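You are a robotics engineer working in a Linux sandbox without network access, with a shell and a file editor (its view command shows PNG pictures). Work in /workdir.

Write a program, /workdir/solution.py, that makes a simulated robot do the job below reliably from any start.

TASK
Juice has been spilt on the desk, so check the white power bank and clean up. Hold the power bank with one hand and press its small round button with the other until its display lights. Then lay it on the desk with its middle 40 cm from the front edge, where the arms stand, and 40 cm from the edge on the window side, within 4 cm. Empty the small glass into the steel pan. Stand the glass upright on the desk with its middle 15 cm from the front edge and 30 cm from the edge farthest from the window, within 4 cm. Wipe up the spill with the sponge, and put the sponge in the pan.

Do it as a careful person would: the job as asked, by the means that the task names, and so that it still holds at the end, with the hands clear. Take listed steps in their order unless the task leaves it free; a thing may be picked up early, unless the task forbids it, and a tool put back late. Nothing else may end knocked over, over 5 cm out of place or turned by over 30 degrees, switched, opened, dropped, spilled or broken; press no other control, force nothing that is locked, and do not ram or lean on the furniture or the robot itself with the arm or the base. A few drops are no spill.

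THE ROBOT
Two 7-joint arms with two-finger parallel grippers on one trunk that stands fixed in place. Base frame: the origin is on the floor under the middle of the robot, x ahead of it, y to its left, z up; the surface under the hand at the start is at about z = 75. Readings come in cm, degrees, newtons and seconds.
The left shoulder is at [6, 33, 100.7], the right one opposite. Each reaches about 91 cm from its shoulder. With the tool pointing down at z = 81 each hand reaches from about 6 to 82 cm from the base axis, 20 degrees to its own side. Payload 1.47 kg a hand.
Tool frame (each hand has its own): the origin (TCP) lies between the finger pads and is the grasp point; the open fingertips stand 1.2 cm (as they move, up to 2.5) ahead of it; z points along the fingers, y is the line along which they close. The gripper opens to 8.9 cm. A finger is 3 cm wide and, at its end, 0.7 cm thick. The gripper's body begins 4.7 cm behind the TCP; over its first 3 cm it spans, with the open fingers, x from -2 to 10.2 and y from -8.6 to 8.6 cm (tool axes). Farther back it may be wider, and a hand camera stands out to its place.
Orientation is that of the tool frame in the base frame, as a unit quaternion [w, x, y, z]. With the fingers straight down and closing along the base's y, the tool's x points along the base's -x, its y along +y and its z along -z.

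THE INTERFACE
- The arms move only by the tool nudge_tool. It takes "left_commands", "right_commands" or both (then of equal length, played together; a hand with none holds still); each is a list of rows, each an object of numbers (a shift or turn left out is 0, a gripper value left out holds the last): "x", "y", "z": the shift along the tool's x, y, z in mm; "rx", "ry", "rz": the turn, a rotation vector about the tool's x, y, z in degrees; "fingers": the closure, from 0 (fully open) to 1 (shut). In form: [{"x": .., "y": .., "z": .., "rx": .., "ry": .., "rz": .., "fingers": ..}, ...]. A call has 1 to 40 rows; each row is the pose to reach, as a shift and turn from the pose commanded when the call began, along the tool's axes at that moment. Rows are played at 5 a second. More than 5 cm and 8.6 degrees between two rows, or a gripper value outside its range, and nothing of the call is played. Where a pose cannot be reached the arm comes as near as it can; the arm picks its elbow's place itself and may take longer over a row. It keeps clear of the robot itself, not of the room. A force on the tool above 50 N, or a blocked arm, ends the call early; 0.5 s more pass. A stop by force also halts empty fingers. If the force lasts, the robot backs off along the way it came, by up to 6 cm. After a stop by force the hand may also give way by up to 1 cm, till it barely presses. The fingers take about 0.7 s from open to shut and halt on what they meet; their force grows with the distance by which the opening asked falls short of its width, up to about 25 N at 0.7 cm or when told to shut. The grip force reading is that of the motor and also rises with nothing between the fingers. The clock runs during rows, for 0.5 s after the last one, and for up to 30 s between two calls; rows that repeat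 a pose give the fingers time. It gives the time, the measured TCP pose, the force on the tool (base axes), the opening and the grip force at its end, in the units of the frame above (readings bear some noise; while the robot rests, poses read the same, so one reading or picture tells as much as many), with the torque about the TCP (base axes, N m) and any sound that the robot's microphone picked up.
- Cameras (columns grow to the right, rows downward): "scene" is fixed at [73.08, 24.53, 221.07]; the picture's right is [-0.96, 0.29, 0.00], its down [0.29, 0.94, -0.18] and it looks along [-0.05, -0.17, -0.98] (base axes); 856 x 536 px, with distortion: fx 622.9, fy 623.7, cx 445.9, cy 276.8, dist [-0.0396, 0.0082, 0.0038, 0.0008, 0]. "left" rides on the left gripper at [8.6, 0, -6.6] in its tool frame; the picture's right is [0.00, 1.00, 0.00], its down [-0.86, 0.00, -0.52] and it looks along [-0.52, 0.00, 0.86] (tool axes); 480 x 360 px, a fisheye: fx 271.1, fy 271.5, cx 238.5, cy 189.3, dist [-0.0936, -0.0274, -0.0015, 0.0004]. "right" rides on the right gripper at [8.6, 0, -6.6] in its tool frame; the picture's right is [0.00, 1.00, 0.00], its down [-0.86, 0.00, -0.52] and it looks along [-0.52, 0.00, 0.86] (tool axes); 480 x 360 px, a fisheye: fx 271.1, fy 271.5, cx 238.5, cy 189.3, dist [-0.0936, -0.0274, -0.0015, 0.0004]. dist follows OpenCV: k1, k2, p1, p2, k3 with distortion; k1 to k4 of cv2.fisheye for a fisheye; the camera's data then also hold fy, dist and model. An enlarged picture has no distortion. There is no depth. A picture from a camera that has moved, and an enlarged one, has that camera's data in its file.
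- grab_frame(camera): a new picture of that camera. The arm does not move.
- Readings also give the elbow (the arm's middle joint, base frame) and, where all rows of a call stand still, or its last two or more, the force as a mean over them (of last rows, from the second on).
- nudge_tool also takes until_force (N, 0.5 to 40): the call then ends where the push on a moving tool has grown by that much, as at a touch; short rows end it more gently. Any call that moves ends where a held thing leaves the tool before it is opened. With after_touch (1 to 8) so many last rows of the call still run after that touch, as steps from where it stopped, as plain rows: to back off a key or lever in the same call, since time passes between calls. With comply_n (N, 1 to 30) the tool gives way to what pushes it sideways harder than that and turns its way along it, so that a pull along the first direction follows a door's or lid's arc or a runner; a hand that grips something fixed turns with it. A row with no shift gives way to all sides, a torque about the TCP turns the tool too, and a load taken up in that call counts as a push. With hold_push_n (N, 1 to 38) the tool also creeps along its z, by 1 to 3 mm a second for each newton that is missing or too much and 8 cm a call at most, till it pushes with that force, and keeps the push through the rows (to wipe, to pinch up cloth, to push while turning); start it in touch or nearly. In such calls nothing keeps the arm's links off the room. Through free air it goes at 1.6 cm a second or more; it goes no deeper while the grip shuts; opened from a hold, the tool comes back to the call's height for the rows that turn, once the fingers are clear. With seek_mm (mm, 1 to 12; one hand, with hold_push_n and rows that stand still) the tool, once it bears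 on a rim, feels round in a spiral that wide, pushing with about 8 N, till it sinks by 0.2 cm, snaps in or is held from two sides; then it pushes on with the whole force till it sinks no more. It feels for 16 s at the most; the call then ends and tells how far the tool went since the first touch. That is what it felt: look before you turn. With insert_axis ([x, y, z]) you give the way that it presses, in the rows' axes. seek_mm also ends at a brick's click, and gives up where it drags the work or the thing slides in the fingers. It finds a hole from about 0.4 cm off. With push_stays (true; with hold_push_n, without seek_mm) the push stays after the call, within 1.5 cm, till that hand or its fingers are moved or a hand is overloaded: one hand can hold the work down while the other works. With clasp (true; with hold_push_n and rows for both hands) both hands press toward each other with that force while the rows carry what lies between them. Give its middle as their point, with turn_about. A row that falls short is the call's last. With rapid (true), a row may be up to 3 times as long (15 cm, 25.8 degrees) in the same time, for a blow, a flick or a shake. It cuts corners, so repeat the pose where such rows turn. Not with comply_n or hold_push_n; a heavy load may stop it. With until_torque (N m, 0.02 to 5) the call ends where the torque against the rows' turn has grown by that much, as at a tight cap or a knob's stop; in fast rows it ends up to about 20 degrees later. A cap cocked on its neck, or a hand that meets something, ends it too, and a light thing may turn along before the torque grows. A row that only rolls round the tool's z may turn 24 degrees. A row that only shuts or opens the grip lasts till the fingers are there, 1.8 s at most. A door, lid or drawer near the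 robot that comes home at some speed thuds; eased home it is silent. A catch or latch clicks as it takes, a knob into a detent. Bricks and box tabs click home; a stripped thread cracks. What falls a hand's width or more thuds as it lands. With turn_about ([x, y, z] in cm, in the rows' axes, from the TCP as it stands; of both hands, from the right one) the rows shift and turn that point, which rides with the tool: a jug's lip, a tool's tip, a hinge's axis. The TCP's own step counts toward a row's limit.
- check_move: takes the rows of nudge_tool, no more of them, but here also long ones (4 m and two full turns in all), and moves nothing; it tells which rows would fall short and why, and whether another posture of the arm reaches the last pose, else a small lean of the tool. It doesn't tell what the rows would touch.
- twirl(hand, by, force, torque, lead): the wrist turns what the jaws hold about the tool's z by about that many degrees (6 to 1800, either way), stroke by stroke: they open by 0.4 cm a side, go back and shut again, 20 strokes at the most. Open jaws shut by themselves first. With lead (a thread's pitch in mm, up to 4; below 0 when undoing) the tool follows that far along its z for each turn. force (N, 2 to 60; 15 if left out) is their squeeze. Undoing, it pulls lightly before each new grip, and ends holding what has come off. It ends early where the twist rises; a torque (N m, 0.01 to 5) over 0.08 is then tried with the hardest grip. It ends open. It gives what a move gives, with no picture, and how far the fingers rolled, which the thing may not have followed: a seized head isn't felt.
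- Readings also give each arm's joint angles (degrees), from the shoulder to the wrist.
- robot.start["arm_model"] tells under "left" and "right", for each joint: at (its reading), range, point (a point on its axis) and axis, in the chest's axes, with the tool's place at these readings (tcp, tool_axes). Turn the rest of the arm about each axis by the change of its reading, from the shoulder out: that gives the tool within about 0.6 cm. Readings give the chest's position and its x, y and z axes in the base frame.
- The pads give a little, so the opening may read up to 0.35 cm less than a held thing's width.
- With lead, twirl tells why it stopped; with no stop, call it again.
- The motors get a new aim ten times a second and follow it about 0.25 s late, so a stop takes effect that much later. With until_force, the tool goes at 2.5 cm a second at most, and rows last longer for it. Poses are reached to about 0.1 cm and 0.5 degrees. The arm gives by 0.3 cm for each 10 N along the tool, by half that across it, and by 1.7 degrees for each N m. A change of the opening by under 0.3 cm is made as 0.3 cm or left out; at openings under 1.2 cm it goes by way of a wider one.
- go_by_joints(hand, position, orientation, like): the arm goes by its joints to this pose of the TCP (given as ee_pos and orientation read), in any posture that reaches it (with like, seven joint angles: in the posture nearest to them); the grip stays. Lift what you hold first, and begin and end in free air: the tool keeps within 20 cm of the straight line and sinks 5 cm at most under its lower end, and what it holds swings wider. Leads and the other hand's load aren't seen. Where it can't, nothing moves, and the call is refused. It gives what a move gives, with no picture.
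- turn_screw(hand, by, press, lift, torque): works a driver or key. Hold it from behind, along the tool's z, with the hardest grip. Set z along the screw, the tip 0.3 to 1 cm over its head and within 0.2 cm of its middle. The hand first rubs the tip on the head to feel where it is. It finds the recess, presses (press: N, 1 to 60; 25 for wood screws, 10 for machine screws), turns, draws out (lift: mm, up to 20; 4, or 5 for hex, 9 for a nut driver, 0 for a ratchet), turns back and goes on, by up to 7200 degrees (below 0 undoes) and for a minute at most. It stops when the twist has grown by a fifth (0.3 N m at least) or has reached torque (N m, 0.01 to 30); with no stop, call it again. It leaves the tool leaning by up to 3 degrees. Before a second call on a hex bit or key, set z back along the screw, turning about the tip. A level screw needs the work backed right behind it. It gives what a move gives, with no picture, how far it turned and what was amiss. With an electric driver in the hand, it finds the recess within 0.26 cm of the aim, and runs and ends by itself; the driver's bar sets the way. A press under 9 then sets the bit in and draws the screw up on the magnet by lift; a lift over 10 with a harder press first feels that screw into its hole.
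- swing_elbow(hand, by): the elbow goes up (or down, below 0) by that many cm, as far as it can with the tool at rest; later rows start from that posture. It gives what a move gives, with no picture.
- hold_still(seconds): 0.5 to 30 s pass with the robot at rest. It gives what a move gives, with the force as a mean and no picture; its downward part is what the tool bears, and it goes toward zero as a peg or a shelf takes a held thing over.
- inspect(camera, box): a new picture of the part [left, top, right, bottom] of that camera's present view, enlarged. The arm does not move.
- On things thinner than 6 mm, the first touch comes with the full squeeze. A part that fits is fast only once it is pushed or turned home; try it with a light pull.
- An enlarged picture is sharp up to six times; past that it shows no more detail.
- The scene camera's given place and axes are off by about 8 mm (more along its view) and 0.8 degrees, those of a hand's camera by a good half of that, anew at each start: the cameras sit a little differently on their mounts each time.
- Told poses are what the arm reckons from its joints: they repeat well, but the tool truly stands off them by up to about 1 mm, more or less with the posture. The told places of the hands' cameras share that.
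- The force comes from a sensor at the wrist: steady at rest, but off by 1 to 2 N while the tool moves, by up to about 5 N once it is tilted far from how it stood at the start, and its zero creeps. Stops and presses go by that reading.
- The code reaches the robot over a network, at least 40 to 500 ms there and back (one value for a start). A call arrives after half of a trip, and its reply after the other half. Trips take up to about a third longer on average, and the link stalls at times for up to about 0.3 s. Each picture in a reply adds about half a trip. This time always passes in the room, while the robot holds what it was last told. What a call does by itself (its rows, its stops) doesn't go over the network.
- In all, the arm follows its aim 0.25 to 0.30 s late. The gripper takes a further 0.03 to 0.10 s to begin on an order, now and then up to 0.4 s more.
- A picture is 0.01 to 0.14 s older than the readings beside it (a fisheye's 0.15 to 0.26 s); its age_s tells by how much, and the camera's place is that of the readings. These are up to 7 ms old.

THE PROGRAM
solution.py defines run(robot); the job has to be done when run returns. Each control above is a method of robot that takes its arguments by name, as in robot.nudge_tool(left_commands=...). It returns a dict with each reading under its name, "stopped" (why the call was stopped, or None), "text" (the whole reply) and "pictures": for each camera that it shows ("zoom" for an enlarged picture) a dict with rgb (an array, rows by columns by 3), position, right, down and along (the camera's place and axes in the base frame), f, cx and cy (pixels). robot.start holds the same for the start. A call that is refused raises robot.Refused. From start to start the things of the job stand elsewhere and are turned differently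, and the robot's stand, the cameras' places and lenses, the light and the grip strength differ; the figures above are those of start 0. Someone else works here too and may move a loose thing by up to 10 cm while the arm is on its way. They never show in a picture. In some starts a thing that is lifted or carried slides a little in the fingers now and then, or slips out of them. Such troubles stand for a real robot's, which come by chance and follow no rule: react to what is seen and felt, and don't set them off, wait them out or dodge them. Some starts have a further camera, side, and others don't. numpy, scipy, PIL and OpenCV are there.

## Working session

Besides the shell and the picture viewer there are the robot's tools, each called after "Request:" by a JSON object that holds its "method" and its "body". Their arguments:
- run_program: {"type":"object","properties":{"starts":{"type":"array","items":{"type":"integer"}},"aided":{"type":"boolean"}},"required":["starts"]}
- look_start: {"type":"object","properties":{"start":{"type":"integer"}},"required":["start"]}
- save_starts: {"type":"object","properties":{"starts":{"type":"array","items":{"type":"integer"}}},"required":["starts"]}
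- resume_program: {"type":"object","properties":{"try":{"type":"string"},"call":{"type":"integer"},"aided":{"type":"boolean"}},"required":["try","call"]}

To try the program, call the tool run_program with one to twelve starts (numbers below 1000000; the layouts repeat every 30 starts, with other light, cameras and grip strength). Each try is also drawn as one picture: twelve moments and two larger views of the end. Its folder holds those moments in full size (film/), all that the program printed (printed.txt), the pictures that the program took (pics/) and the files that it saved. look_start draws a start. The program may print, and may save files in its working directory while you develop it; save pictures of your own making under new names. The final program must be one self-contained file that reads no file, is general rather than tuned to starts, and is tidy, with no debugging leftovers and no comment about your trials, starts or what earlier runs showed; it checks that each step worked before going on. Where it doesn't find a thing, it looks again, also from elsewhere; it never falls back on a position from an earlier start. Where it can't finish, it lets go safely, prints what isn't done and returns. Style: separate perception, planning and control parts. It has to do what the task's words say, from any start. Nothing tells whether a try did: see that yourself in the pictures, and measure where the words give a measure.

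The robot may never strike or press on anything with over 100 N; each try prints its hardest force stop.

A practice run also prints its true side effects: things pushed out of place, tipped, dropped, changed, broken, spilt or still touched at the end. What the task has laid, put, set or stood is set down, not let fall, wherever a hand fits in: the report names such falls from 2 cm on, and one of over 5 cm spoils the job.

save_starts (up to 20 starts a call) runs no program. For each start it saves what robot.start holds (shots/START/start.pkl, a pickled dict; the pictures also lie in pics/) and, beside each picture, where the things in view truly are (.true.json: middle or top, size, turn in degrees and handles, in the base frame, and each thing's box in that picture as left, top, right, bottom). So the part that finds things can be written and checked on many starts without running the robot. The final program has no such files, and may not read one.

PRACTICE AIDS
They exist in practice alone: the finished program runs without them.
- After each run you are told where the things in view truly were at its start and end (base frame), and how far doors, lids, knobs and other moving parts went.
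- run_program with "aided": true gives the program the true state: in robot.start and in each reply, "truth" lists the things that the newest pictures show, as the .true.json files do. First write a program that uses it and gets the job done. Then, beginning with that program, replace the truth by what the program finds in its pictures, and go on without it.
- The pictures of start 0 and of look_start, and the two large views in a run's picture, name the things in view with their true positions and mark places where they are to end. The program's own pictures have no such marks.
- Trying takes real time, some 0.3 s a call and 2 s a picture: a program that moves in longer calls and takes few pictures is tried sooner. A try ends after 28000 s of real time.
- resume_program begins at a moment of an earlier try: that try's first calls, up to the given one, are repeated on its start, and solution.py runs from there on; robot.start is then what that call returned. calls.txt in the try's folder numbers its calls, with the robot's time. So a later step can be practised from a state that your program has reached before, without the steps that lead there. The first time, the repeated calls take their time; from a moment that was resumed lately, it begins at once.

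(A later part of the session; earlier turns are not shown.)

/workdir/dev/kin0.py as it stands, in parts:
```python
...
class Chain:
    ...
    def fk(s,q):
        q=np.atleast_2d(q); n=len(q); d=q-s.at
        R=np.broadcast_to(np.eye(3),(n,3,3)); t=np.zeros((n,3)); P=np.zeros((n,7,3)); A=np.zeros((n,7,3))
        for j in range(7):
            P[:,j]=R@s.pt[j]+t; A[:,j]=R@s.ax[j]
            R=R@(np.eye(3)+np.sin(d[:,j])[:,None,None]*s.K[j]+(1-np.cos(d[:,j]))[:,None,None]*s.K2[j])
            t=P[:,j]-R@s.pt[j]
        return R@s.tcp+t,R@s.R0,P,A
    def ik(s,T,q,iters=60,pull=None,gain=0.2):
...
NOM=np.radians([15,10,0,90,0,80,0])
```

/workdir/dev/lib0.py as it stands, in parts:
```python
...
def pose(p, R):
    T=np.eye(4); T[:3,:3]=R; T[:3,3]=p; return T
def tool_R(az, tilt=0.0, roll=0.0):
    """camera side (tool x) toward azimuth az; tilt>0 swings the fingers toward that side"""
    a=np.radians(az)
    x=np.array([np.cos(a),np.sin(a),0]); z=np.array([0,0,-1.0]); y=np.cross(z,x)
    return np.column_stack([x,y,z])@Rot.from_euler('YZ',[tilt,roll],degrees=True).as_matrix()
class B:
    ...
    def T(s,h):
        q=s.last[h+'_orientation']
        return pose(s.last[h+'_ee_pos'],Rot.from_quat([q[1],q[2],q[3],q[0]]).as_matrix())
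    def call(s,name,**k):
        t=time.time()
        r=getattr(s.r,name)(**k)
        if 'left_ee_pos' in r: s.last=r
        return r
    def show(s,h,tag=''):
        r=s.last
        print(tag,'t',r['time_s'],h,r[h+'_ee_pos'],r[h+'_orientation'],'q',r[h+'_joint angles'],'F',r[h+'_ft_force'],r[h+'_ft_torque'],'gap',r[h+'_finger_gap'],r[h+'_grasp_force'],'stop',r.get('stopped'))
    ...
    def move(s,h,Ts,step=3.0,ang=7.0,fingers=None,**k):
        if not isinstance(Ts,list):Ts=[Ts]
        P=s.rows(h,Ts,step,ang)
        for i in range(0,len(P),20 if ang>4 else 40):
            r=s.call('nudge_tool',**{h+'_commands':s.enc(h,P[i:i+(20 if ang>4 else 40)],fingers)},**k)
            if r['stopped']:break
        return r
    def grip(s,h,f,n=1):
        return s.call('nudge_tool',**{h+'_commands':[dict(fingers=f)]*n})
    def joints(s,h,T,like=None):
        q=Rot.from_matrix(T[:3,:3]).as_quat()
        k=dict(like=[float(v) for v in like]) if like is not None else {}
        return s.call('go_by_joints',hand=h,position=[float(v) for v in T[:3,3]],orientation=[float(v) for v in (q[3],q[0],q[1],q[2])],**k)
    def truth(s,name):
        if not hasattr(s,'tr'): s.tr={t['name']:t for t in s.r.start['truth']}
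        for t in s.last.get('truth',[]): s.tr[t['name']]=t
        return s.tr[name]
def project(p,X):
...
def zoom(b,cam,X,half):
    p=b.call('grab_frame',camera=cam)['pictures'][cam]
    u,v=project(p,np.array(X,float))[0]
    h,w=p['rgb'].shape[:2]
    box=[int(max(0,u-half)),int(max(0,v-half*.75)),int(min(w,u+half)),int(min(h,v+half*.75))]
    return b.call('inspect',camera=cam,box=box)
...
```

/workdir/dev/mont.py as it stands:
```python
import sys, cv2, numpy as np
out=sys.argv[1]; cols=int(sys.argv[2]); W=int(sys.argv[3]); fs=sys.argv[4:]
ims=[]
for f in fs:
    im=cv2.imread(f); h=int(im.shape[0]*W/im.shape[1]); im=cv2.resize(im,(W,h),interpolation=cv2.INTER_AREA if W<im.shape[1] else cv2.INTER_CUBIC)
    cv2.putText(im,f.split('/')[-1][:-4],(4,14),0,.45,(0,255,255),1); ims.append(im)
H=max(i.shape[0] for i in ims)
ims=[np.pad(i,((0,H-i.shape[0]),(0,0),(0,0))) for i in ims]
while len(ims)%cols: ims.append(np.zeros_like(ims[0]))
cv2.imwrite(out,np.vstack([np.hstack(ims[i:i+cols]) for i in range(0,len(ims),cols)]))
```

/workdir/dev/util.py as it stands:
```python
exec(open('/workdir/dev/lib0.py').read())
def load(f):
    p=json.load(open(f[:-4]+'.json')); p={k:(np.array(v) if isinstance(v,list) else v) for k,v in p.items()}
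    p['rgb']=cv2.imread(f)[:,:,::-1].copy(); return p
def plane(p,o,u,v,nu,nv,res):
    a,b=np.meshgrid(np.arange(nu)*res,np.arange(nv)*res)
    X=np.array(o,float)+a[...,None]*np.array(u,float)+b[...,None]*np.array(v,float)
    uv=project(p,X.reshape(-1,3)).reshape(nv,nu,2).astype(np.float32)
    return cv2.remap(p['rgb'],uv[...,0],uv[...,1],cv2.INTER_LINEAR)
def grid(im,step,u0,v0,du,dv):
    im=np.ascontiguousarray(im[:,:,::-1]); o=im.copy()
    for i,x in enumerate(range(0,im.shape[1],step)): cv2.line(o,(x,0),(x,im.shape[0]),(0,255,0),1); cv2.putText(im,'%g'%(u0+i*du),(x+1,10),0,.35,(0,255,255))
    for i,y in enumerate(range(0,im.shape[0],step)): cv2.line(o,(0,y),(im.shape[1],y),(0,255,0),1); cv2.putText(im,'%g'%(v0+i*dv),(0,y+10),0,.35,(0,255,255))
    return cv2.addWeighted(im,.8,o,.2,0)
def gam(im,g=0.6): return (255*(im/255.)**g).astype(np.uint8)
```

View /tmp/a.png

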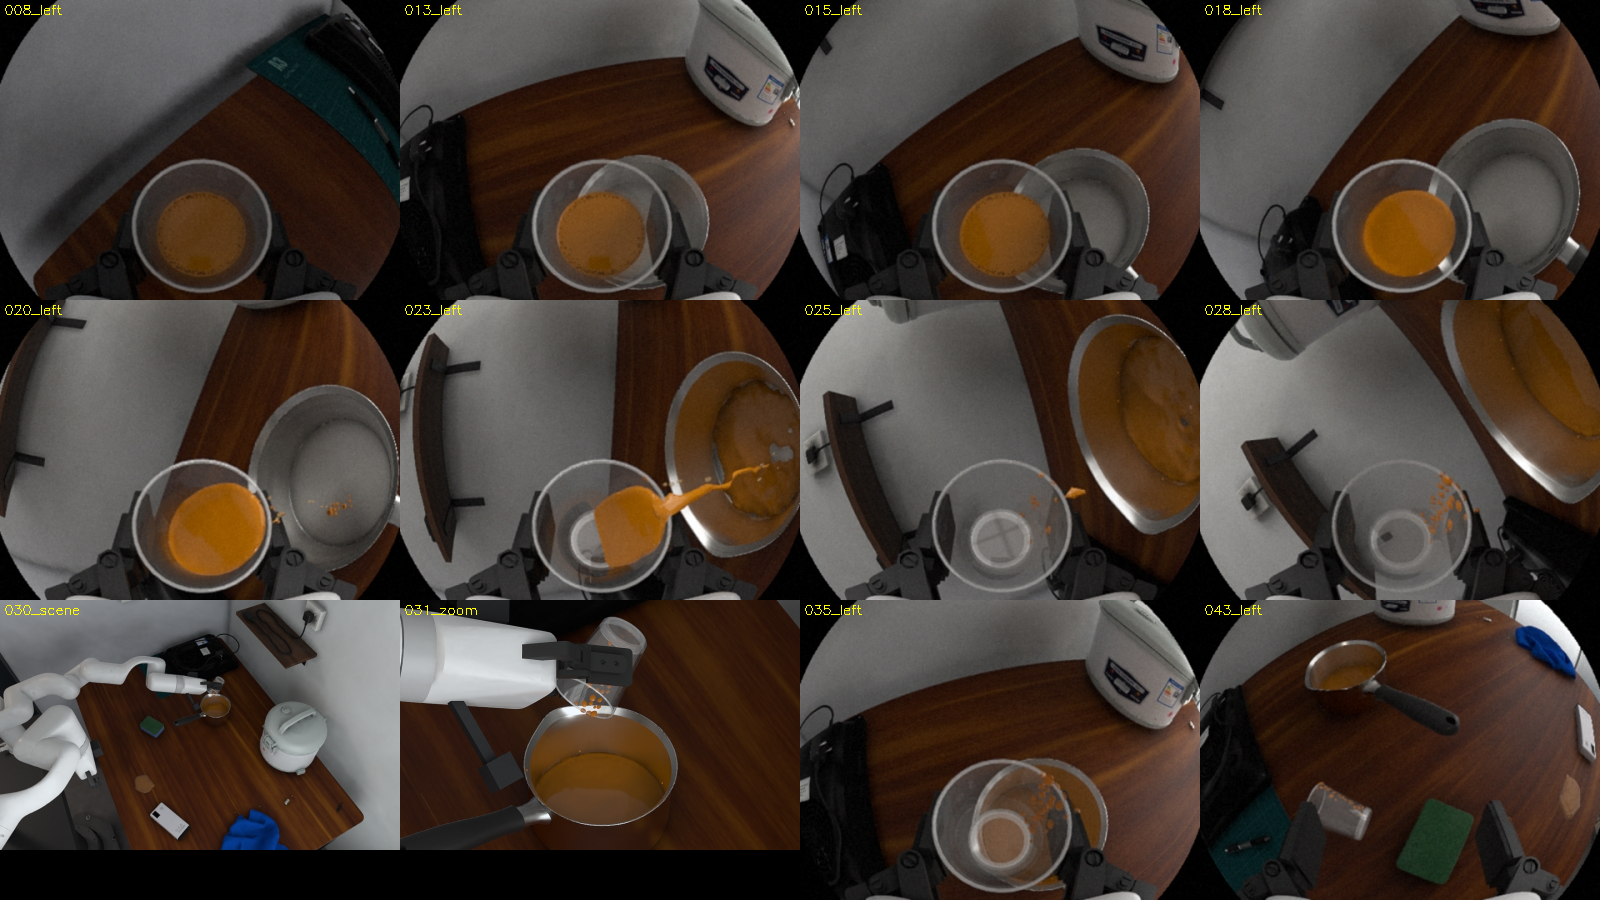

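```bash
cd /workdir/dev
python3 - <<'E'
exec(open('util.py').read())
ims=[]
for s in (21,17,12,3):
    d=pickle.load(open(f'../shots/{s}/start.pkl','rb'))
    row=[]
    for c in ('left','right','scene'):
        row.append(gam(plane(d['pictures'][c],[130,72,75],[0,-1,0],[-1,0,0],440,330,1/3.),.8))
    ims.append(np.hstack(row))
cv2.imwrite('/tmp/a.png',np.vstack(ims)[:,:,::-1])
E
```

```text
(no output)
```

View /tmp/a.png

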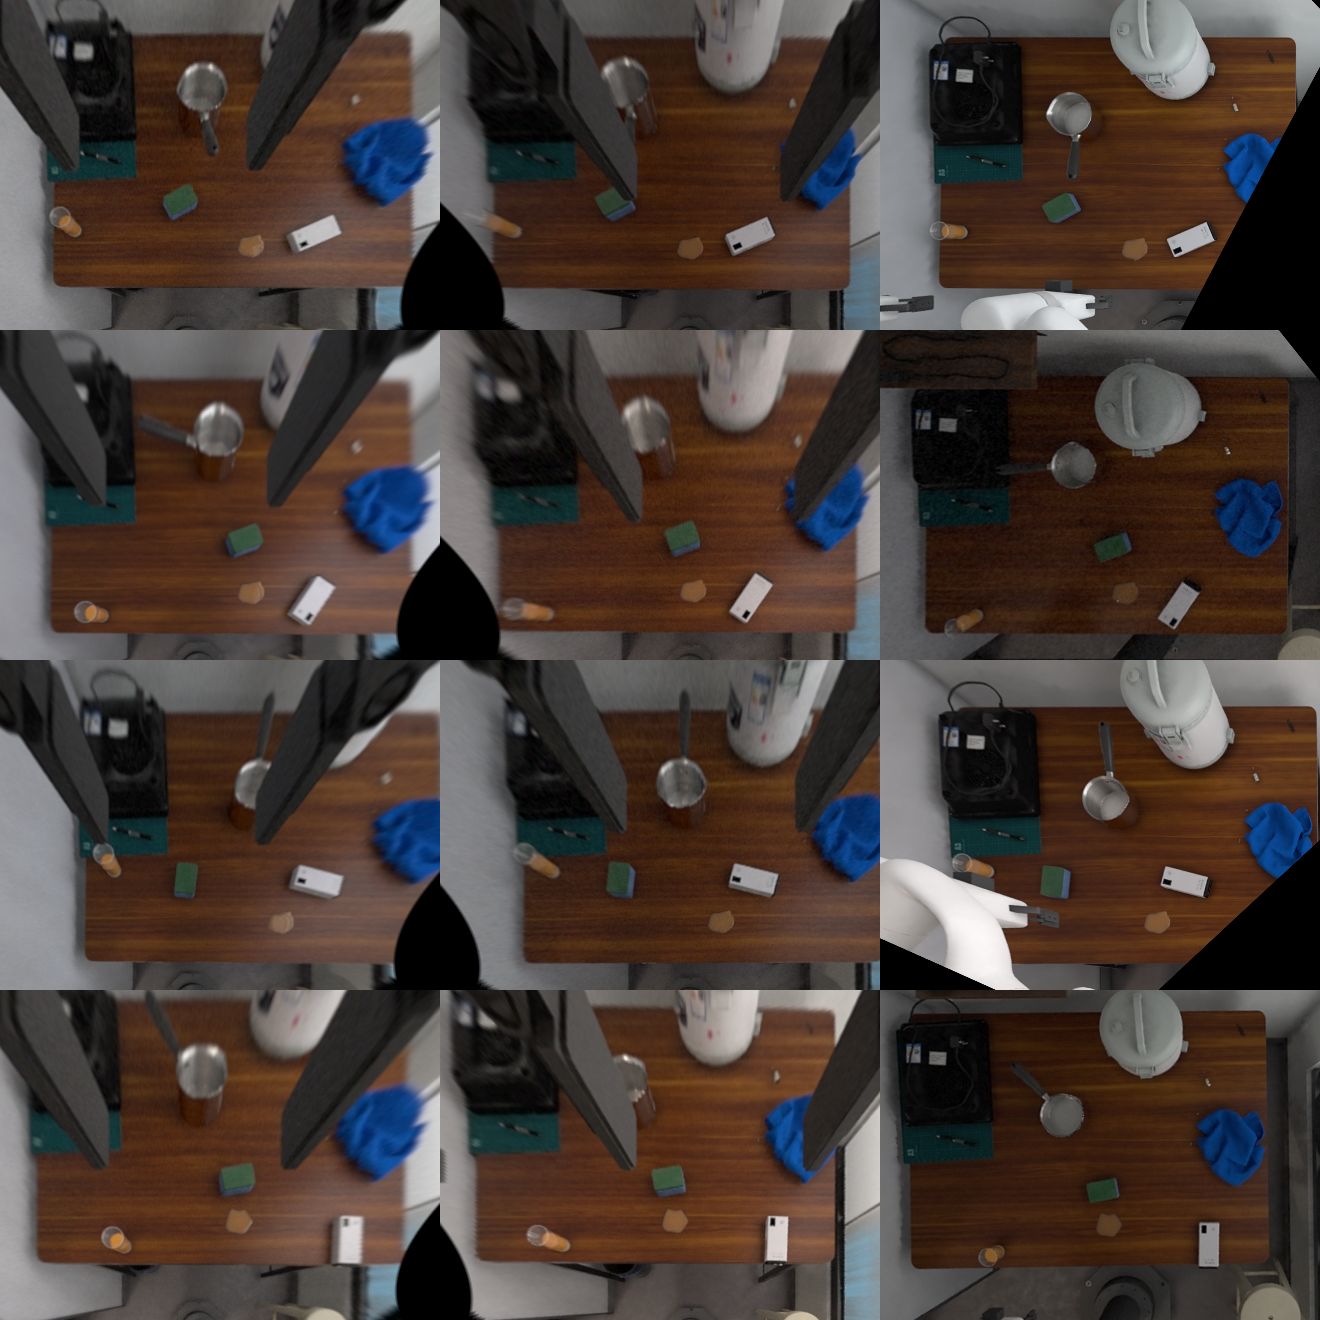

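```bash
cd /workdir/dev && cat > e5.py <<'E'
def run(robot):
    b=B(robot); L=Chain(robot.start,'left'); Rr=Chain(robot.start,'right')
    def go(h,T):
        c=L if h=='left' else Rr
        q,e=c.ik(T,NOM,pull=NOM)
        r=b.joints(h,T,np.degrees(q[0])); b.show(h,'gbj')
    def sh(tag=''):
        r=b.last; print(tag,r['time_s'],r['left_ee_pos'],r['left_ft_force'],r['left_finger_gap'],r['left_grasp_force'],r['stopped'])
    go('right',pose([42,-35,98],tool_R(80,35)))
    go('left',pose([55,25,100],tool_R(0,20)))
    sp=b.truth('sponge'); C=np.array(sp['corners']); e1=C[1]-C[0]; e2=C[2]-C[1]; e=e1 if np.linalg.norm(e1)>np.linalg.norm(e2) else e2
    az=np.degrees(np.arctan2(e[1],e[0])); az=(az+90)%180-90
    R=tool_R(az,0); g=np.array(sp['centre']); g[2]=78.3
    b.move('left',pose(g+[0,0,10],R)); zoom(b,'left',g,110); b.move('left',pose(g,R),step=2)
    for f in (.3,.35,.4,.45,.5,.55):
        b.grip('left',f,2); sh(f)
    b.call('grab_frame',camera='left')
    b.move('left',pose(g+[0,0,8],R)); sh(); print(b.truth('sponge'))
    S=np.array([48,-12,78.3]); R=tool_R(0,0)
    b.move('left',pose(S+[0,9,8],R)); b.move('left',pose(S+[0,9,.8],R)); sh()
    for i in range(14):
        b.call('nudge_tool',left_commands=[dict(z=1.5)]); sh(i)
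        if b.last['left_ft_force'][2]>6:break
    zoom(b,'right',S+[0,4,-3],100)
    z=b.T('left')[2,3]
    for dy in (-9,9,-9):
        b.move('left',pose([S[0],S[1]+dy,z],R),step=1.2); sh('wipe'); zoom(b,'right',S+[0,0,-3],100); print(b.truth('sponge'))
    b.move('left',pose([S[0],S[1]+14,z+10],R))
    zoom(b,'right',S+[0,0,-3],100); b.call('grab_frame',camera='left')
E
cat lib0.py kin0.py e5.py > ../solution.py
```

```text
(no output)
```

Request:
{"method": "run_program", "body": {"starts": [21], "aided": true}}

```text
start 21: the program ran to its end; ended at 53 s after 38 calls; force stops 0; side effects: sponge is still touched; picture: runs/007_start21/film.png
truly, at the start (base frame, cm): power bank middle [51.4, -31.1, 76.2], turned -66.0 degrees; power bank button middle [50.4, -25.3, 77.5], slid to -0.0 (shut 0.0, open 0.1); repair desk top [77.2, -5.0, 75.0], turned -90.0 degrees; small glass middle [53.4, 47.7, 78.6], turned -68.0 degrees; milk pan middle [83.5, 6.1, 79.9], turned -173.0 degrees; sponge middle [61.6, 12.6, 76.6]; spare pan top [91.0, 6.6, 75.5], turned -173.0 degrees
truly, at the end (base frame, cm): power bank middle [51.4, -31.5, 76.2], turned -66.0 degrees; power bank button middle [50.5, -25.8, 77.5], slid to -0.0 (shut 0.0, open 0.1); repair desk top [77.2, -5.0, 75.0], turned -90.0 degrees; small glass middle [53.4, 47.7, 78.6], turned -68.0 degrees; milk pan middle [83.5, 6.1, 79.9], turned -173.0 degrees; sponge middle [48.1, 1.9, 85.6]; spare pan top [91.0, 6.6, 75.5], turned -173.0 degrees; microfibre cloth middle [74.6, -53.0, 77.2], its own corners [[77.6, -44.2, 75.3], [85.8, -61.0, 75.7], [71.6, -61.1, 75.9], [68.7, -45.0, 75.3]], 38% lying open
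truly, parts that move: power bank button slides from 0 (shut) to 1 (open) mm: -0 at the start, -0 to -0 on the way, -0 at the end
gbj t 2.4 right [41.98, -35.0, 97.96] [-0.194, 0.731, 0.612, 0.231] q [-8.0, -18.1, -14.1, 137.2, 31.9, 71.0, -114.5] F [0.1, 0.0, 1.5] [-0.13, 0.03, 0.01] gap 8.89 0.0 stop None
gbj t 6.5 left [55.03, 25.04, 100.0] [0.002, 0.985, -0.001, 0.175] q [13.4, -9.3, -3.0, 128.3, -5.8, 41.3, 13.9] F [-0.2, 0.2, -0.2] [-0.03, -0.03, -0.01] gap 8.89 0.1 stop None
0.3 13.7 [61.52, 12.64, 78.38] [-0.2, 0.2, 1.0] 6.24 1.3 None
0.35 15.1 [61.54, 12.63, 78.42] [-0.3, 0.2, 2.1] 5.89 4.2 None
0.4 16.4 [61.57, 12.6, 78.44] [-0.4, 0.4, 3.2] 5.5 5.4 None
0.45 18.3 [61.62, 12.59, 78.48] [-0.8, 0.4, 3.7] 5.03 6.6 None
0.5 19.5 [61.6, 12.63, 78.54] [-0.9, 0.3, 4.1] 4.72 7.8 None
0.55 20.9 [61.57, 12.61, 78.62] [-0.5, 0.3, 4.8] 4.25 9.0 None
 23.0 [61.62, 12.58, 86.05] [-0.1, 0.2, 0.0] 4.21 7.1 None
{'name': 'sponge', 'centre': [61.7, 12.5, 83.6], 'corners': [[66.5, 10.4, 82.4], [62.4, 17.8, 82.5], [56.8, 14.7, 82.5], [61.0, 7.3, 82.4]], 'top_z': 85.5}
 27.1 [48.0, -2.96, 79.18] [0.1, 0.3, 0.6] 4.21 7.1 None
0 28.1 [48.0, -2.99, 79.04] [0.1, 0.0, 2.0] 4.21 7.3 None
1 29.1 [48.01, -2.99, 78.9] [0.1, 0.0, 2.7] 4.25 8.2 None
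2 30.0 [48.03, -2.99, 78.83] [-0.3, 0.3, 3.4] 4.25 8.3 None
3 31.0 [48.05, -3.03, 78.72] [-0.5, 0.5, 4.2] 4.25 8.6 None
4 32.0 [48.05, -3.05, 78.6] [-0.3, 0.5, 5.3] 4.25 8.6 None
5 33.0 [48.08, -3.02, 78.55] [-0.7, 0.2, 5.8] 4.25 8.8 None
6 34.0 [48.09, -3.06, 78.46] [-0.8, 0.8, 6.8] 4.29 9.2 None
wipe 38.6 [48.19, -20.74, 78.28] [-0.1, 5.3, 7.1] 4.25 9.5 None
{'name': 'sponge', 'centre': [48.3, -20.4, 76.6], 'corners': [[52.7, -23.3, 77.8], [52.6, -17.2, 75.4], [43.9, -17.5, 75.4], [44.1, -23.6, 77.8]], 'top_z': 78.2}
wipe 43.2 [47.79, -3.49, 78.48] [-0.1, -3.3, 5.1] 4.25 8.9 None
{'name': 'sponge', 'centre': [47.9, -3.7, 76.6], 'corners': [[52.3, -6.8, 75.5], [52.2, -0.6, 77.8], [43.6, -0.6, 77.8], [43.7, -6.8, 75.5]], 'top_z': 78.3}
wipe 47.8 [48.27, -20.51, 78.27] [0.0, 4.6, 6.8] 4.29 8.5 None
{'name': 'sponge', 'centre': [48.4, -20.3, 76.6], 'corners': [[52.8, -23.3, 77.8], [52.7, -17.1, 75.4], [44.0, -17.3, 75.4], [44.2, -23.5, 77.7]], 'top_z': 78.3}
```

```bash
cd /workdir/runs/007_start21/pics; python3 /workdir/dev/mont.py /tmp/a.png 4 380 $(ls *zoom.png) $(ls *left.png | tail -2)
```

```text
(no output)
```

View /tmp/a.png

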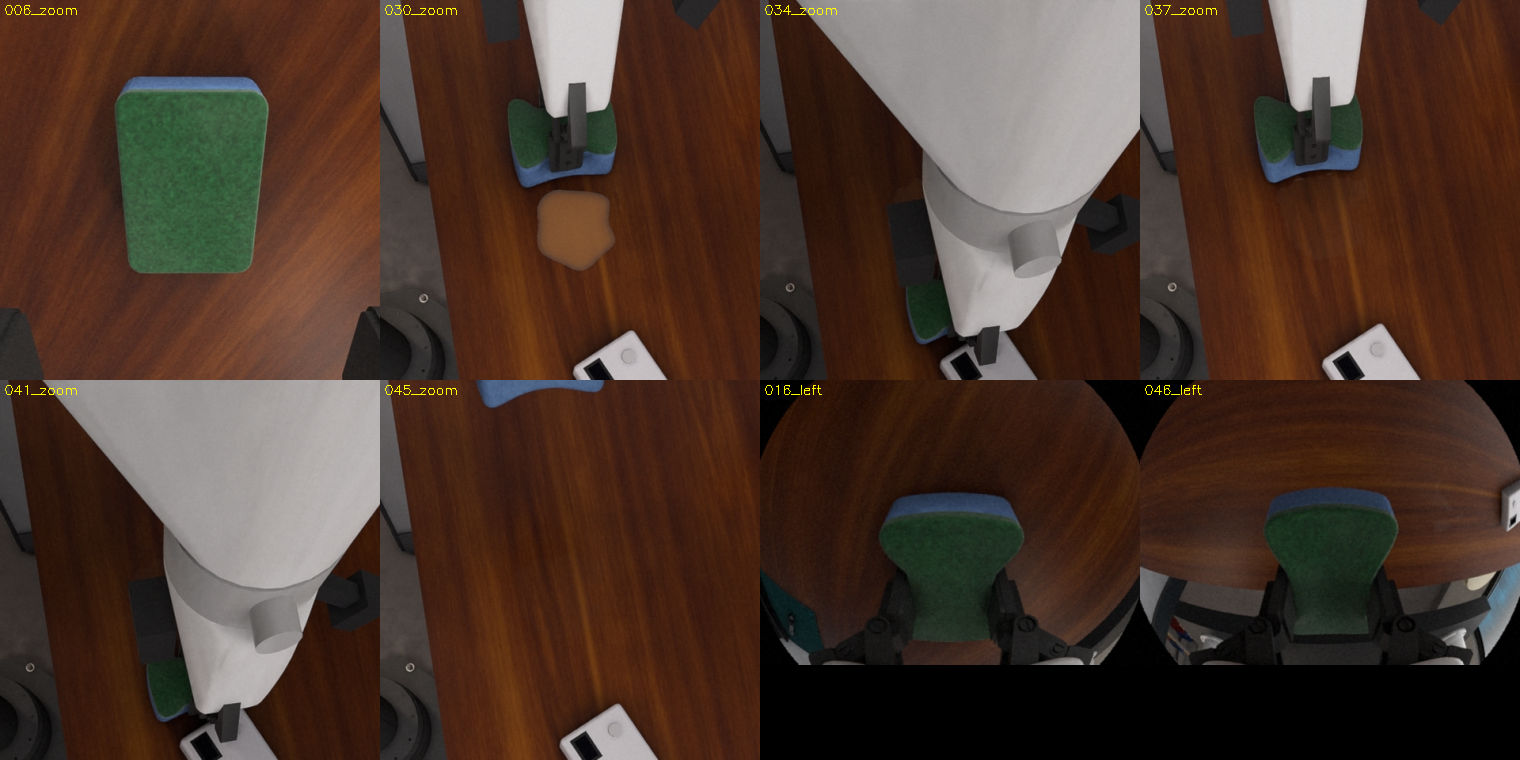

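```bash
cd /workdir/dev
cat > e6.py <<'E'
def run(robot):
    b=B(robot)
    def sh(tag=''):
        r=b.last; print(tag,r['time_s'],r['left_ee_pos'],r['left_joint angles'],r['left_ft_force'],r['left_finger_gap'],r['left_grasp_force'],r['stopped'])
    def sp(): 
        b.call('grab_frame',camera='left'); t=b.truth('sponge'); print('   sponge',t['centre'],t['corners'],t['top_z'])
    R=tool_R(-35,0)
    b.move('left',pose([54,0,82],R)); b.move('left',pose([54,0,77.5],R),step=.4,until_force=2.); sh()
    b.grip('left',0.1); b.move('left',pose([54,0,88],R)); sp()
    c=np.array(b.truth('sponge')['centre']); a=np.array([np.cos(np.radians(-35)),np.sin(np.radians(-35)),0])
    R=tool_R(-35,62); g=c-2.5*a; g[2]=77.8
    b.move('left',pose(g+[0,0,8],R)); b.move('left',pose(g,R),step=1.5); sh()
    b.grip('left',.52,3); sh(); b.move('left',pose(g+[0,0,12],R)); sh(); sp()
    pan=np.array([91,6.6,0]); a=np.array([np.cos(np.radians(-17.3)),np.sin(np.radians(-17.3)),0]); R=tool_R(-17.3,46)
    p=pan-2.8*a
    b.move('left',pose(p+[0,0,90],R)); sh(); sp()
    b.move('left',pose(p+[0,0,84],R),step=1.5); sh(); sp()
    b.move('left',pose(p+[0,0,79.5],R),step=.3,until_force=2.); sh(); sp()
    zoom(b,'scene',pan+[0,0,80],50)
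    b.grip('left',.36,3); sh(); sp()
    b.grip('left',.26,3); sh(); sp()
    T=b.T('left'); b.move('left',pose(T[:3,3]+[0,0,8]-3*a,R),step=1.5); sh(); sp()
    zoom(b,'scene',pan+[0,0,80],50)
E
cat lib0.py kin0.py e6.py > ../solution.py
```

```text
(no output)
```

Request:
{"method": "resume_program", "body": {"try": "runs/007_start21", "call": 38, "aided": true}}

```text
start 21: the program ran to its end; ended at 87 s after 26 calls; force stops 0; side effects: sponge tipped; picture: runs/008_start21/film.png
truly, at the start (base frame, cm): power bank middle [51.4, -31.1, 76.2], turned -66.0 degrees; power bank button middle [50.4, -25.3, 77.5], slid to -0.0 (shut 0.0, open 0.1); repair desk top [77.2, -5.0, 75.0], turned -90.0 degrees; small glass middle [53.4, 47.7, 78.6], turned -68.0 degrees; milk pan middle [83.5, 6.1, 79.9], turned -173.0 degrees; sponge middle [61.6, 12.6, 76.6]; spare pan top [91.0, 6.6, 75.5], turned -173.0 degrees
truly, at the end (base frame, cm): power bank middle [51.4, -31.5, 76.2], turned -66.0 degrees; power bank button middle [50.5, -25.8, 77.5], slid to -0.0 (shut 0.0, open 0.1); repair desk top [77.2, -5.0, 75.0], turned -90.0 degrees; small glass middle [53.4, 47.7, 78.6], turned -68.0 degrees; milk pan middle [83.2, 6.0, 79.9], turned -173.0 degrees; sponge middle [88.4, 6.5, 80.2]; spare pan top [90.7, 6.6, 75.5], turned -173.0 degrees; cook lever middle [104.8, -13.4, 82.8], slid to -0.0 (shut 0.0, open 1.2); click pen middle [77.2, 38.0, 75.8], turned -104.0 degrees; hob plug middle [108.3, 34.0, 82.5], turned -48.0 degrees; lid latch middle [96.3, -25.9, 92.2], turned to -0.0 degrees (shut 0.0, open 60.0); induction hob middle [100.0, 41.5, 78.5], turned 92.0 degrees; cutting mat middle [92.9, 43.0, 75.1], turned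 -87.0 degrees; pen button middle [78.8, 44.8, 75.8], slid to -0.0 (shut 0.0, open 0.5); lead connector middle [115.5, 23.0, 110.9], turned -87.0 degrees; hob cord middle [103.9, 42.9, 80.9]
truly, parts that move: power bank button slides from 0 (shut) to 1 (open) mm: -0 at the start, -0 to -0 on the way, -0 at the end; cook lever slides from 0 (shut) to 12 (open) mm: -0 at the start, -0 to -0 on the way, -0 at the end; lid latch turns from 0 (shut) to 60 (open) degrees: -0 at the start, -0 to -0 on the way, -0 at the end; rice cooker lid turns from 0 (shut) to 93 (open) degrees: -0 at the start, -0 to -0 on the way, -0 at the end; pen button slides from 0 (shut) to 5 (open) mm: -0 at the start, -0 to -0 on the way, -0 at the end
 57.0 [54.05, -0.03, 79.09] [30.5, 34.0, 4.6, 100.4, -3.5, 45.6, 2.0] [0.0, 0.2, 0.9] 4.21 7.0 stopped in row 10 (left hand): the force on the tool changed by as much as was asked; the commanded pose now lies on the row's line, as far along as the tool got
   sponge [54.1, 0.0, 76.6] [[59.5, -0.1, 75.3], [52.1, 5.0, 75.3], [48.7, 0.1, 75.3], [56.1, -5.1, 75.3]] 78.2
 64.9 [52.11, 1.43, 77.79] [36.0, 46.0, -2.5, 137.3, -1.9, -65.3, 2.1] [-0.1, 1.7, -0.1] 8.0 0.1 None
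 66.7 [52.06, 1.46, 77.93] [35.9, 45.6, -2.5, 137.5, -2.0, -64.9, 2.2] [-1.1, 2.6, 2.6] 4.56 7.8 None
 68.3 [51.93, 1.38, 89.59] [36.8, 20.9, -2.5, 146.4, -0.6, -49.3, 0.8] [0.1, 1.9, 0.0] 4.49 6.2 None
   sponge [54.4, -0.2, 88.0] [[59.8, -0.1, 86.6], [52.4, 4.7, 87.1], [49.1, -0.1, 87.0], [56.4, -5.2, 89.1]] 89.8
 72.2 [88.43, 7.37, 90.02] [13.8, 65.3, 6.9, 48.3, -10.1, 20.8, 4.7] [-0.1, 1.4, -0.7] 4.49 6.2 None
   sponge [90.7, 6.7, 87.6] [[96.0, 8.3, 87.6], [87.3, 10.8, 87.9], [85.6, 5.3, 87.9], [94.3, 2.5, 87.5]] 90.5
 75.2 [88.33, 7.34, 84.05] [14.4, 71.2, 5.7, 47.4, -10.4, 15.7, 5.2] [-0.1, 1.2, -0.6] 4.49 5.3 None
   sponge [90.6, 6.7, 81.7] [[95.9, 8.2, 81.6], [87.2, 10.8, 82.0], [85.5, 5.3, 82.0], [94.2, 2.5, 81.5]] 84.5
 78.8 [88.44, 7.4, 81.44] [14.9, 75.1, 4.7, 44.4, -10.3, 14.7, 6.0] [0.0, 1.6, -0.2] 4.49 6.0 stopped in row 12 (left hand): the force on the tool changed by as much as was asked; the commanded pose now lies on the row's line, as far along as the tool got
   sponge [90.7, 6.8, 79.1] [[96.0, 8.3, 79.0], [87.3, 10.8, 79.4], [85.6, 5.3, 79.3], [94.3, 2.6, 78.9]] 81.9
 81.6 [88.38, 7.45, 81.61] [14.8, 74.6, 4.7, 45.1, -10.3, 14.5, 6.0] [1.6, 1.3, 2.6] 5.77 1.7 None
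   sponge [90.6, 6.9, 79.6] [[95.9, 8.4, 79.5], [87.0, 11.0, 79.6], [85.3, 5.4, 79.6], [94.2, 2.7, 79.5]] 82.4
 83.6 [88.42, 7.45, 81.62] [14.8, 74.8, 4.8, 44.7, -10.3, 14.7, 6.0] [1.8, 1.3, 2.9] 6.51 0.0 None
   sponge [90.3, 6.9, 77.8] [[95.6, 8.6, 78.3], [86.7, 11.0, 77.0], [85.0, 5.3, 77.3], [93.9, 2.8, 78.5]] 80.1
 86.0 [85.42, 8.3, 89.39] [13.6, 55.7, 4.9, 67.0, -10.8, 11.5, 6.9] [-0.4, 1.3, -0.1] 6.55 0.1 None
   sponge [88.4, 6.5, 80.2] [[92.9, 5.2, 77.3], [87.6, 11.9, 81.0], [83.9, 7.8, 83.1], [89.1, 1.0, 79.4]] 84.9
```

```bash
cd /workdir/dev && sed -n 48,56p ../runs/008_start21/calls.txt; cat > e7.py <<'E'
def run(robot):
    b=B(robot)
    def sh(tag=''):
        r=b.last; print(tag,r['time_s'],r['left_ee_pos'],r['left_ft_force'],r['left_finger_gap'],r['left_grasp_force'],r['stopped'])
    def sp(): 
        b.call('grab_frame',camera='left'); t=b.truth('sponge'); print('   sponge',t['centre'],t['corners'],t['top_z'])
    pan=np.array([91,6.6,0]); a=np.array([np.cos(np.radians(-17.3)),np.sin(np.radians(-17.3)),0]); R=tool_R(-17.3,46)
    p=pan-2.8*a
    b.move('left',pose(p+[0,0,82.4],R),step=1); sh(); sp()
    b.grip('left',.1,3); sh(); sp()
    T=b.T('left'); b.move('left',pose(T[:3,3]+[0,0,8]-3*a,R),step=1.5); sh(); sp()
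E
cat lib0.py kin0.py e7.py > ../solution.py
```

```text
48 68.6 s grab_frame
49 72.2 s nudge_tool
50 72.5 s grab_frame
51 75.2 s nudge_tool
52 75.5 s grab_frame
53 78.8 s nudge_tool
54 79.0 s grab_frame
55 79.5 s grab_frame
56 79.9 s inspect
```

Request:
{"method": "resume_program", "body": {"try": "runs/008_start21", "call": 52, "aided": true}}

```text
start 21: the program ran to its end; ended at 83 s after 6 calls; force stops 0; side effects: sponge was let fall 3 cm into its place; picture: runs/009_start21/film.png
truly, at the start (base frame, cm): power bank middle [51.4, -31.1, 76.2], turned -66.0 degrees; power bank button middle [50.4, -25.3, 77.5], slid to -0.0 (shut 0.0, open 0.1); repair desk top [77.2, -5.0, 75.0], turned -90.0 degrees; small glass middle [53.4, 47.7, 78.6], turned -68.0 degrees; milk pan middle [83.5, 6.1, 79.9], turned -173.0 degrees; sponge middle [61.6, 12.6, 76.6]; spare pan top [91.0, 6.6, 75.5], turned -173.0 degrees
truly, at the end (base frame, cm): power bank middle [51.4, -31.5, 76.2], turned -66.0 degrees; power bank button middle [50.5, -25.8, 77.5], slid to -0.0 (shut 0.0, open 0.1); repair desk top [77.2, -5.0, 75.0], turned -90.0 degrees; small glass middle [53.4, 47.7, 78.6], turned -68.0 degrees; milk pan middle [83.5, 6.1, 79.9], turned -174.0 degrees; sponge middle [90.4, 6.7, 77.1]; spare pan top [91.0, 6.6, 75.5], turned -174.0 degrees; cook lever middle [104.8, -13.4, 82.8], slid to -0.0 (shut 0.0, open 1.2); click pen middle [77.2, 38.0, 75.8], turned -104.0 degrees; hob plug middle [108.3, 34.0, 82.5], turned -48.0 degrees; lid latch middle [96.3, -25.9, 92.2], turned to -0.0 degrees (shut 0.0, open 60.0); induction hob middle [100.0, 41.5, 78.5], turned 92.0 degrees; cutting mat middle [92.9, 43.0, 75.1],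 turned -87.0 degrees; lead connector middle [115.5, 23.0, 110.9], turned -87.0 degrees; pen button middle [78.8, 44.8, 75.8], slid to -0.0 (shut 0.0, open 0.5); hob cord middle [103.9, 42.9, 80.9]
truly, parts that move: power bank button slides from 0 (shut) to 1 (open) mm: -0 at the start, -0 to -0 on the way, -0 at the end; cook lever slides from 0 (shut) to 12 (open) mm: -0 at the start, -0 to -0 on the way, -0 at the end; lid latch turns from 0 (shut) to 60 (open) degrees: -0 at the start, -0 to -0 on the way, -0 at the end; rice cooker lid turns from 0 (shut) to 93 (open) degrees: -0 at the start, -0 to -0 on the way, -0 at the end; pen button slides from 0 (shut) to 5 (open) mm: -0 at the start, -0 to -0 on the way, -0 at the end
 76.8 [88.33, 7.44, 82.39] [-0.4, 1.1, -0.9] 4.49 5.7 None
   sponge [90.6, 6.8, 80.0] [[95.9, 8.4, 80.0], [87.2, 10.9, 80.3], [85.5, 5.3, 80.3], [94.2, 2.6, 79.9]] 82.8
 79.5 [88.35, 7.43, 82.39] [0.1, 1.6, 0.6] 8.0 0.0 None
   sponge [90.4, 6.7, 77.1] [[95.6, 8.3, 75.8], [87.0, 10.9, 75.8], [85.3, 5.1, 75.8], [93.9, 2.6, 78.4]] 78.7
 82.1 [85.45, 8.29, 90.38] [-0.2, 1.8, 0.0] 8.0 0.1 None
   sponge [90.4, 6.7, 77.1] [[95.6, 8.3, 77.3], [87.0, 10.9, 75.8], [85.3, 5.1, 77.2], [93.9, 2.6, 75.8]] 78.7
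```

```bash
cd /workdir/dev
cat > t3.py <<'E'
exec(open('util.py').read()); exec(open('kin0.py').read())
def spheres(c,q,sg):
    p,R,P,A=[v[0] for v in c.fk(np.radians(q))]
    S,U,E,W,F=P[0],P[2],P[3],P[5],P[6]
    fa=A[4]*np.sign(A[4]@(W-E)); K=W-34.25*fa
    out=[(S,6.5),(S+(U-S)*.33,6),(S+(U-S)*.66,5.5),(E,5.5),(K,5),(K+fa*8,5),(K+fa*15,4.5),(K+fa*24,4),(W,4.5)]
    col=[(0,255,0)]*len(out)
    out+=[(E+A[3]*5,4),(W+A[5]*5,4),(S+A[1]*5,5)]; col+=[(0,0,255)]*3
    out+=[(E-A[3]*5,4),(W-A[5]*5,4),(S-A[1]*5,5)]; col+=[(255,0,0)]*3
    out+=[(p-R[:,2]*b,4) for b in(15,20,26)]; col+=[(0,255,255)]*3
    return out,col
ims=[]
for s in (8,19,24,13):
    d=pickle.load(open(f'../shots/{s}/start.pkl','rb')); pic=d['pictures']['scene' if s in(8,24) else 'side']
    pts=[];k=3 if s in (8,24) else 5
    im=cv2.resize(gam(pic['rgb'][:,:,::-1].copy(),.7),None,fx=k,fy=k,interpolation=cv2.INTER_CUBIC)
    for h in('left','right'):
        o,col=spheres(Chain(d,h),d[h+'_joint angles'],1)
        for (x,r),c in zip(o,col):
            uv=(project(pic,x)[0]+.5)*k; pts.append(uv); cv2.circle(im,tuple(int(v) for v in uv),int(k*pic['f']*r/((x-pic['position'])@pic['along'])),c,1)
    pts=np.array(pts); a=np.maximum(pts.min(0)-90,0).astype(int); b=(pts.max(0)+90).astype(int)
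    im=im[a[1]:b[1],a[0]:b[0]]; f=min(760/im.shape[1],520/im.shape[0]); im=cv2.resize(im,None,fx=f,fy=f,interpolation=cv2.INTER_AREA)
    ims.append(np.pad(im,((0,521-im.shape[0]),(0,761-im.shape[1]),(0,0))))
cv2.imwrite('/tmp/a.png',np.vstack([np.hstack(ims[:2]),np.hstack(ims[2:])]))
d=pickle.load(open(f'../shots/21/start.pkl','rb'))
print(Chain(d,'left').fk(np.radians([-56.6,47.2,66.6,111.5,-140.6,0.5,87.8]))[2:])
# finger crops
cr=[]
for s in range(0,12):
    d=pickle.load(open(f'../shots/{s}/start.pkl','rb'))
    im=gam(d['pictures']['left']['rgb'][205:,40:440,::-1].copy(),.55)
    for X in ([1.5,4.45,1.25],[1.5,-4.45,1.25],[-1.5,4.45,1.25],[-1.5,-4.45,1.25]):
        q=d['left_orientation']; R=Rot.from_quat([*q[1:],q[0]]).as_matrix(); uv=project(d['pictures']['left'],R@X+d['left_ee_pos'])[0]
        cv2.circle(im,(int(uv[0]-40),int(uv[1]-205)),2,(0,255,0),-1)
    cr.append(im)
cv2.imwrite('/tmp/b.png',np.vstack([np.hstack(cr[i:i+3]) for i in range(0,12,3)]))
E
python3 t3.py
```

```text
(array([[[  6.0266    ,  32.9888    , 100.7       ],
        [  6.0266    ,  32.9888    , 100.7       ],
        [ 17.86542   ,  50.9384935 , 120.60764302],
        [ 22.66891785,  49.46490744, 119.08043859],
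        [ 52.25968932,  36.47662429, 105.3372189 ],
        [ 52.25968932,  36.47662429, 105.3372189 ],
        [ 54.9416961 ,  25.49835171, 100.41382849]]]), array([[[ 0.        ,  0.        , -1.        ],
        [-0.83477927,  0.55058475,  0.        ],
        [-0.40395513, -0.61254124, -0.67942143],
        [ 0.01182802,  0.73915883, -0.67342729],
        [-0.70304744,  0.48507605,  0.52002454],
        [ 0.44214287, -0.27455201,  0.8538916 ],
        [-0.70792828,  0.4778251 ,  0.52011607]]]))
```

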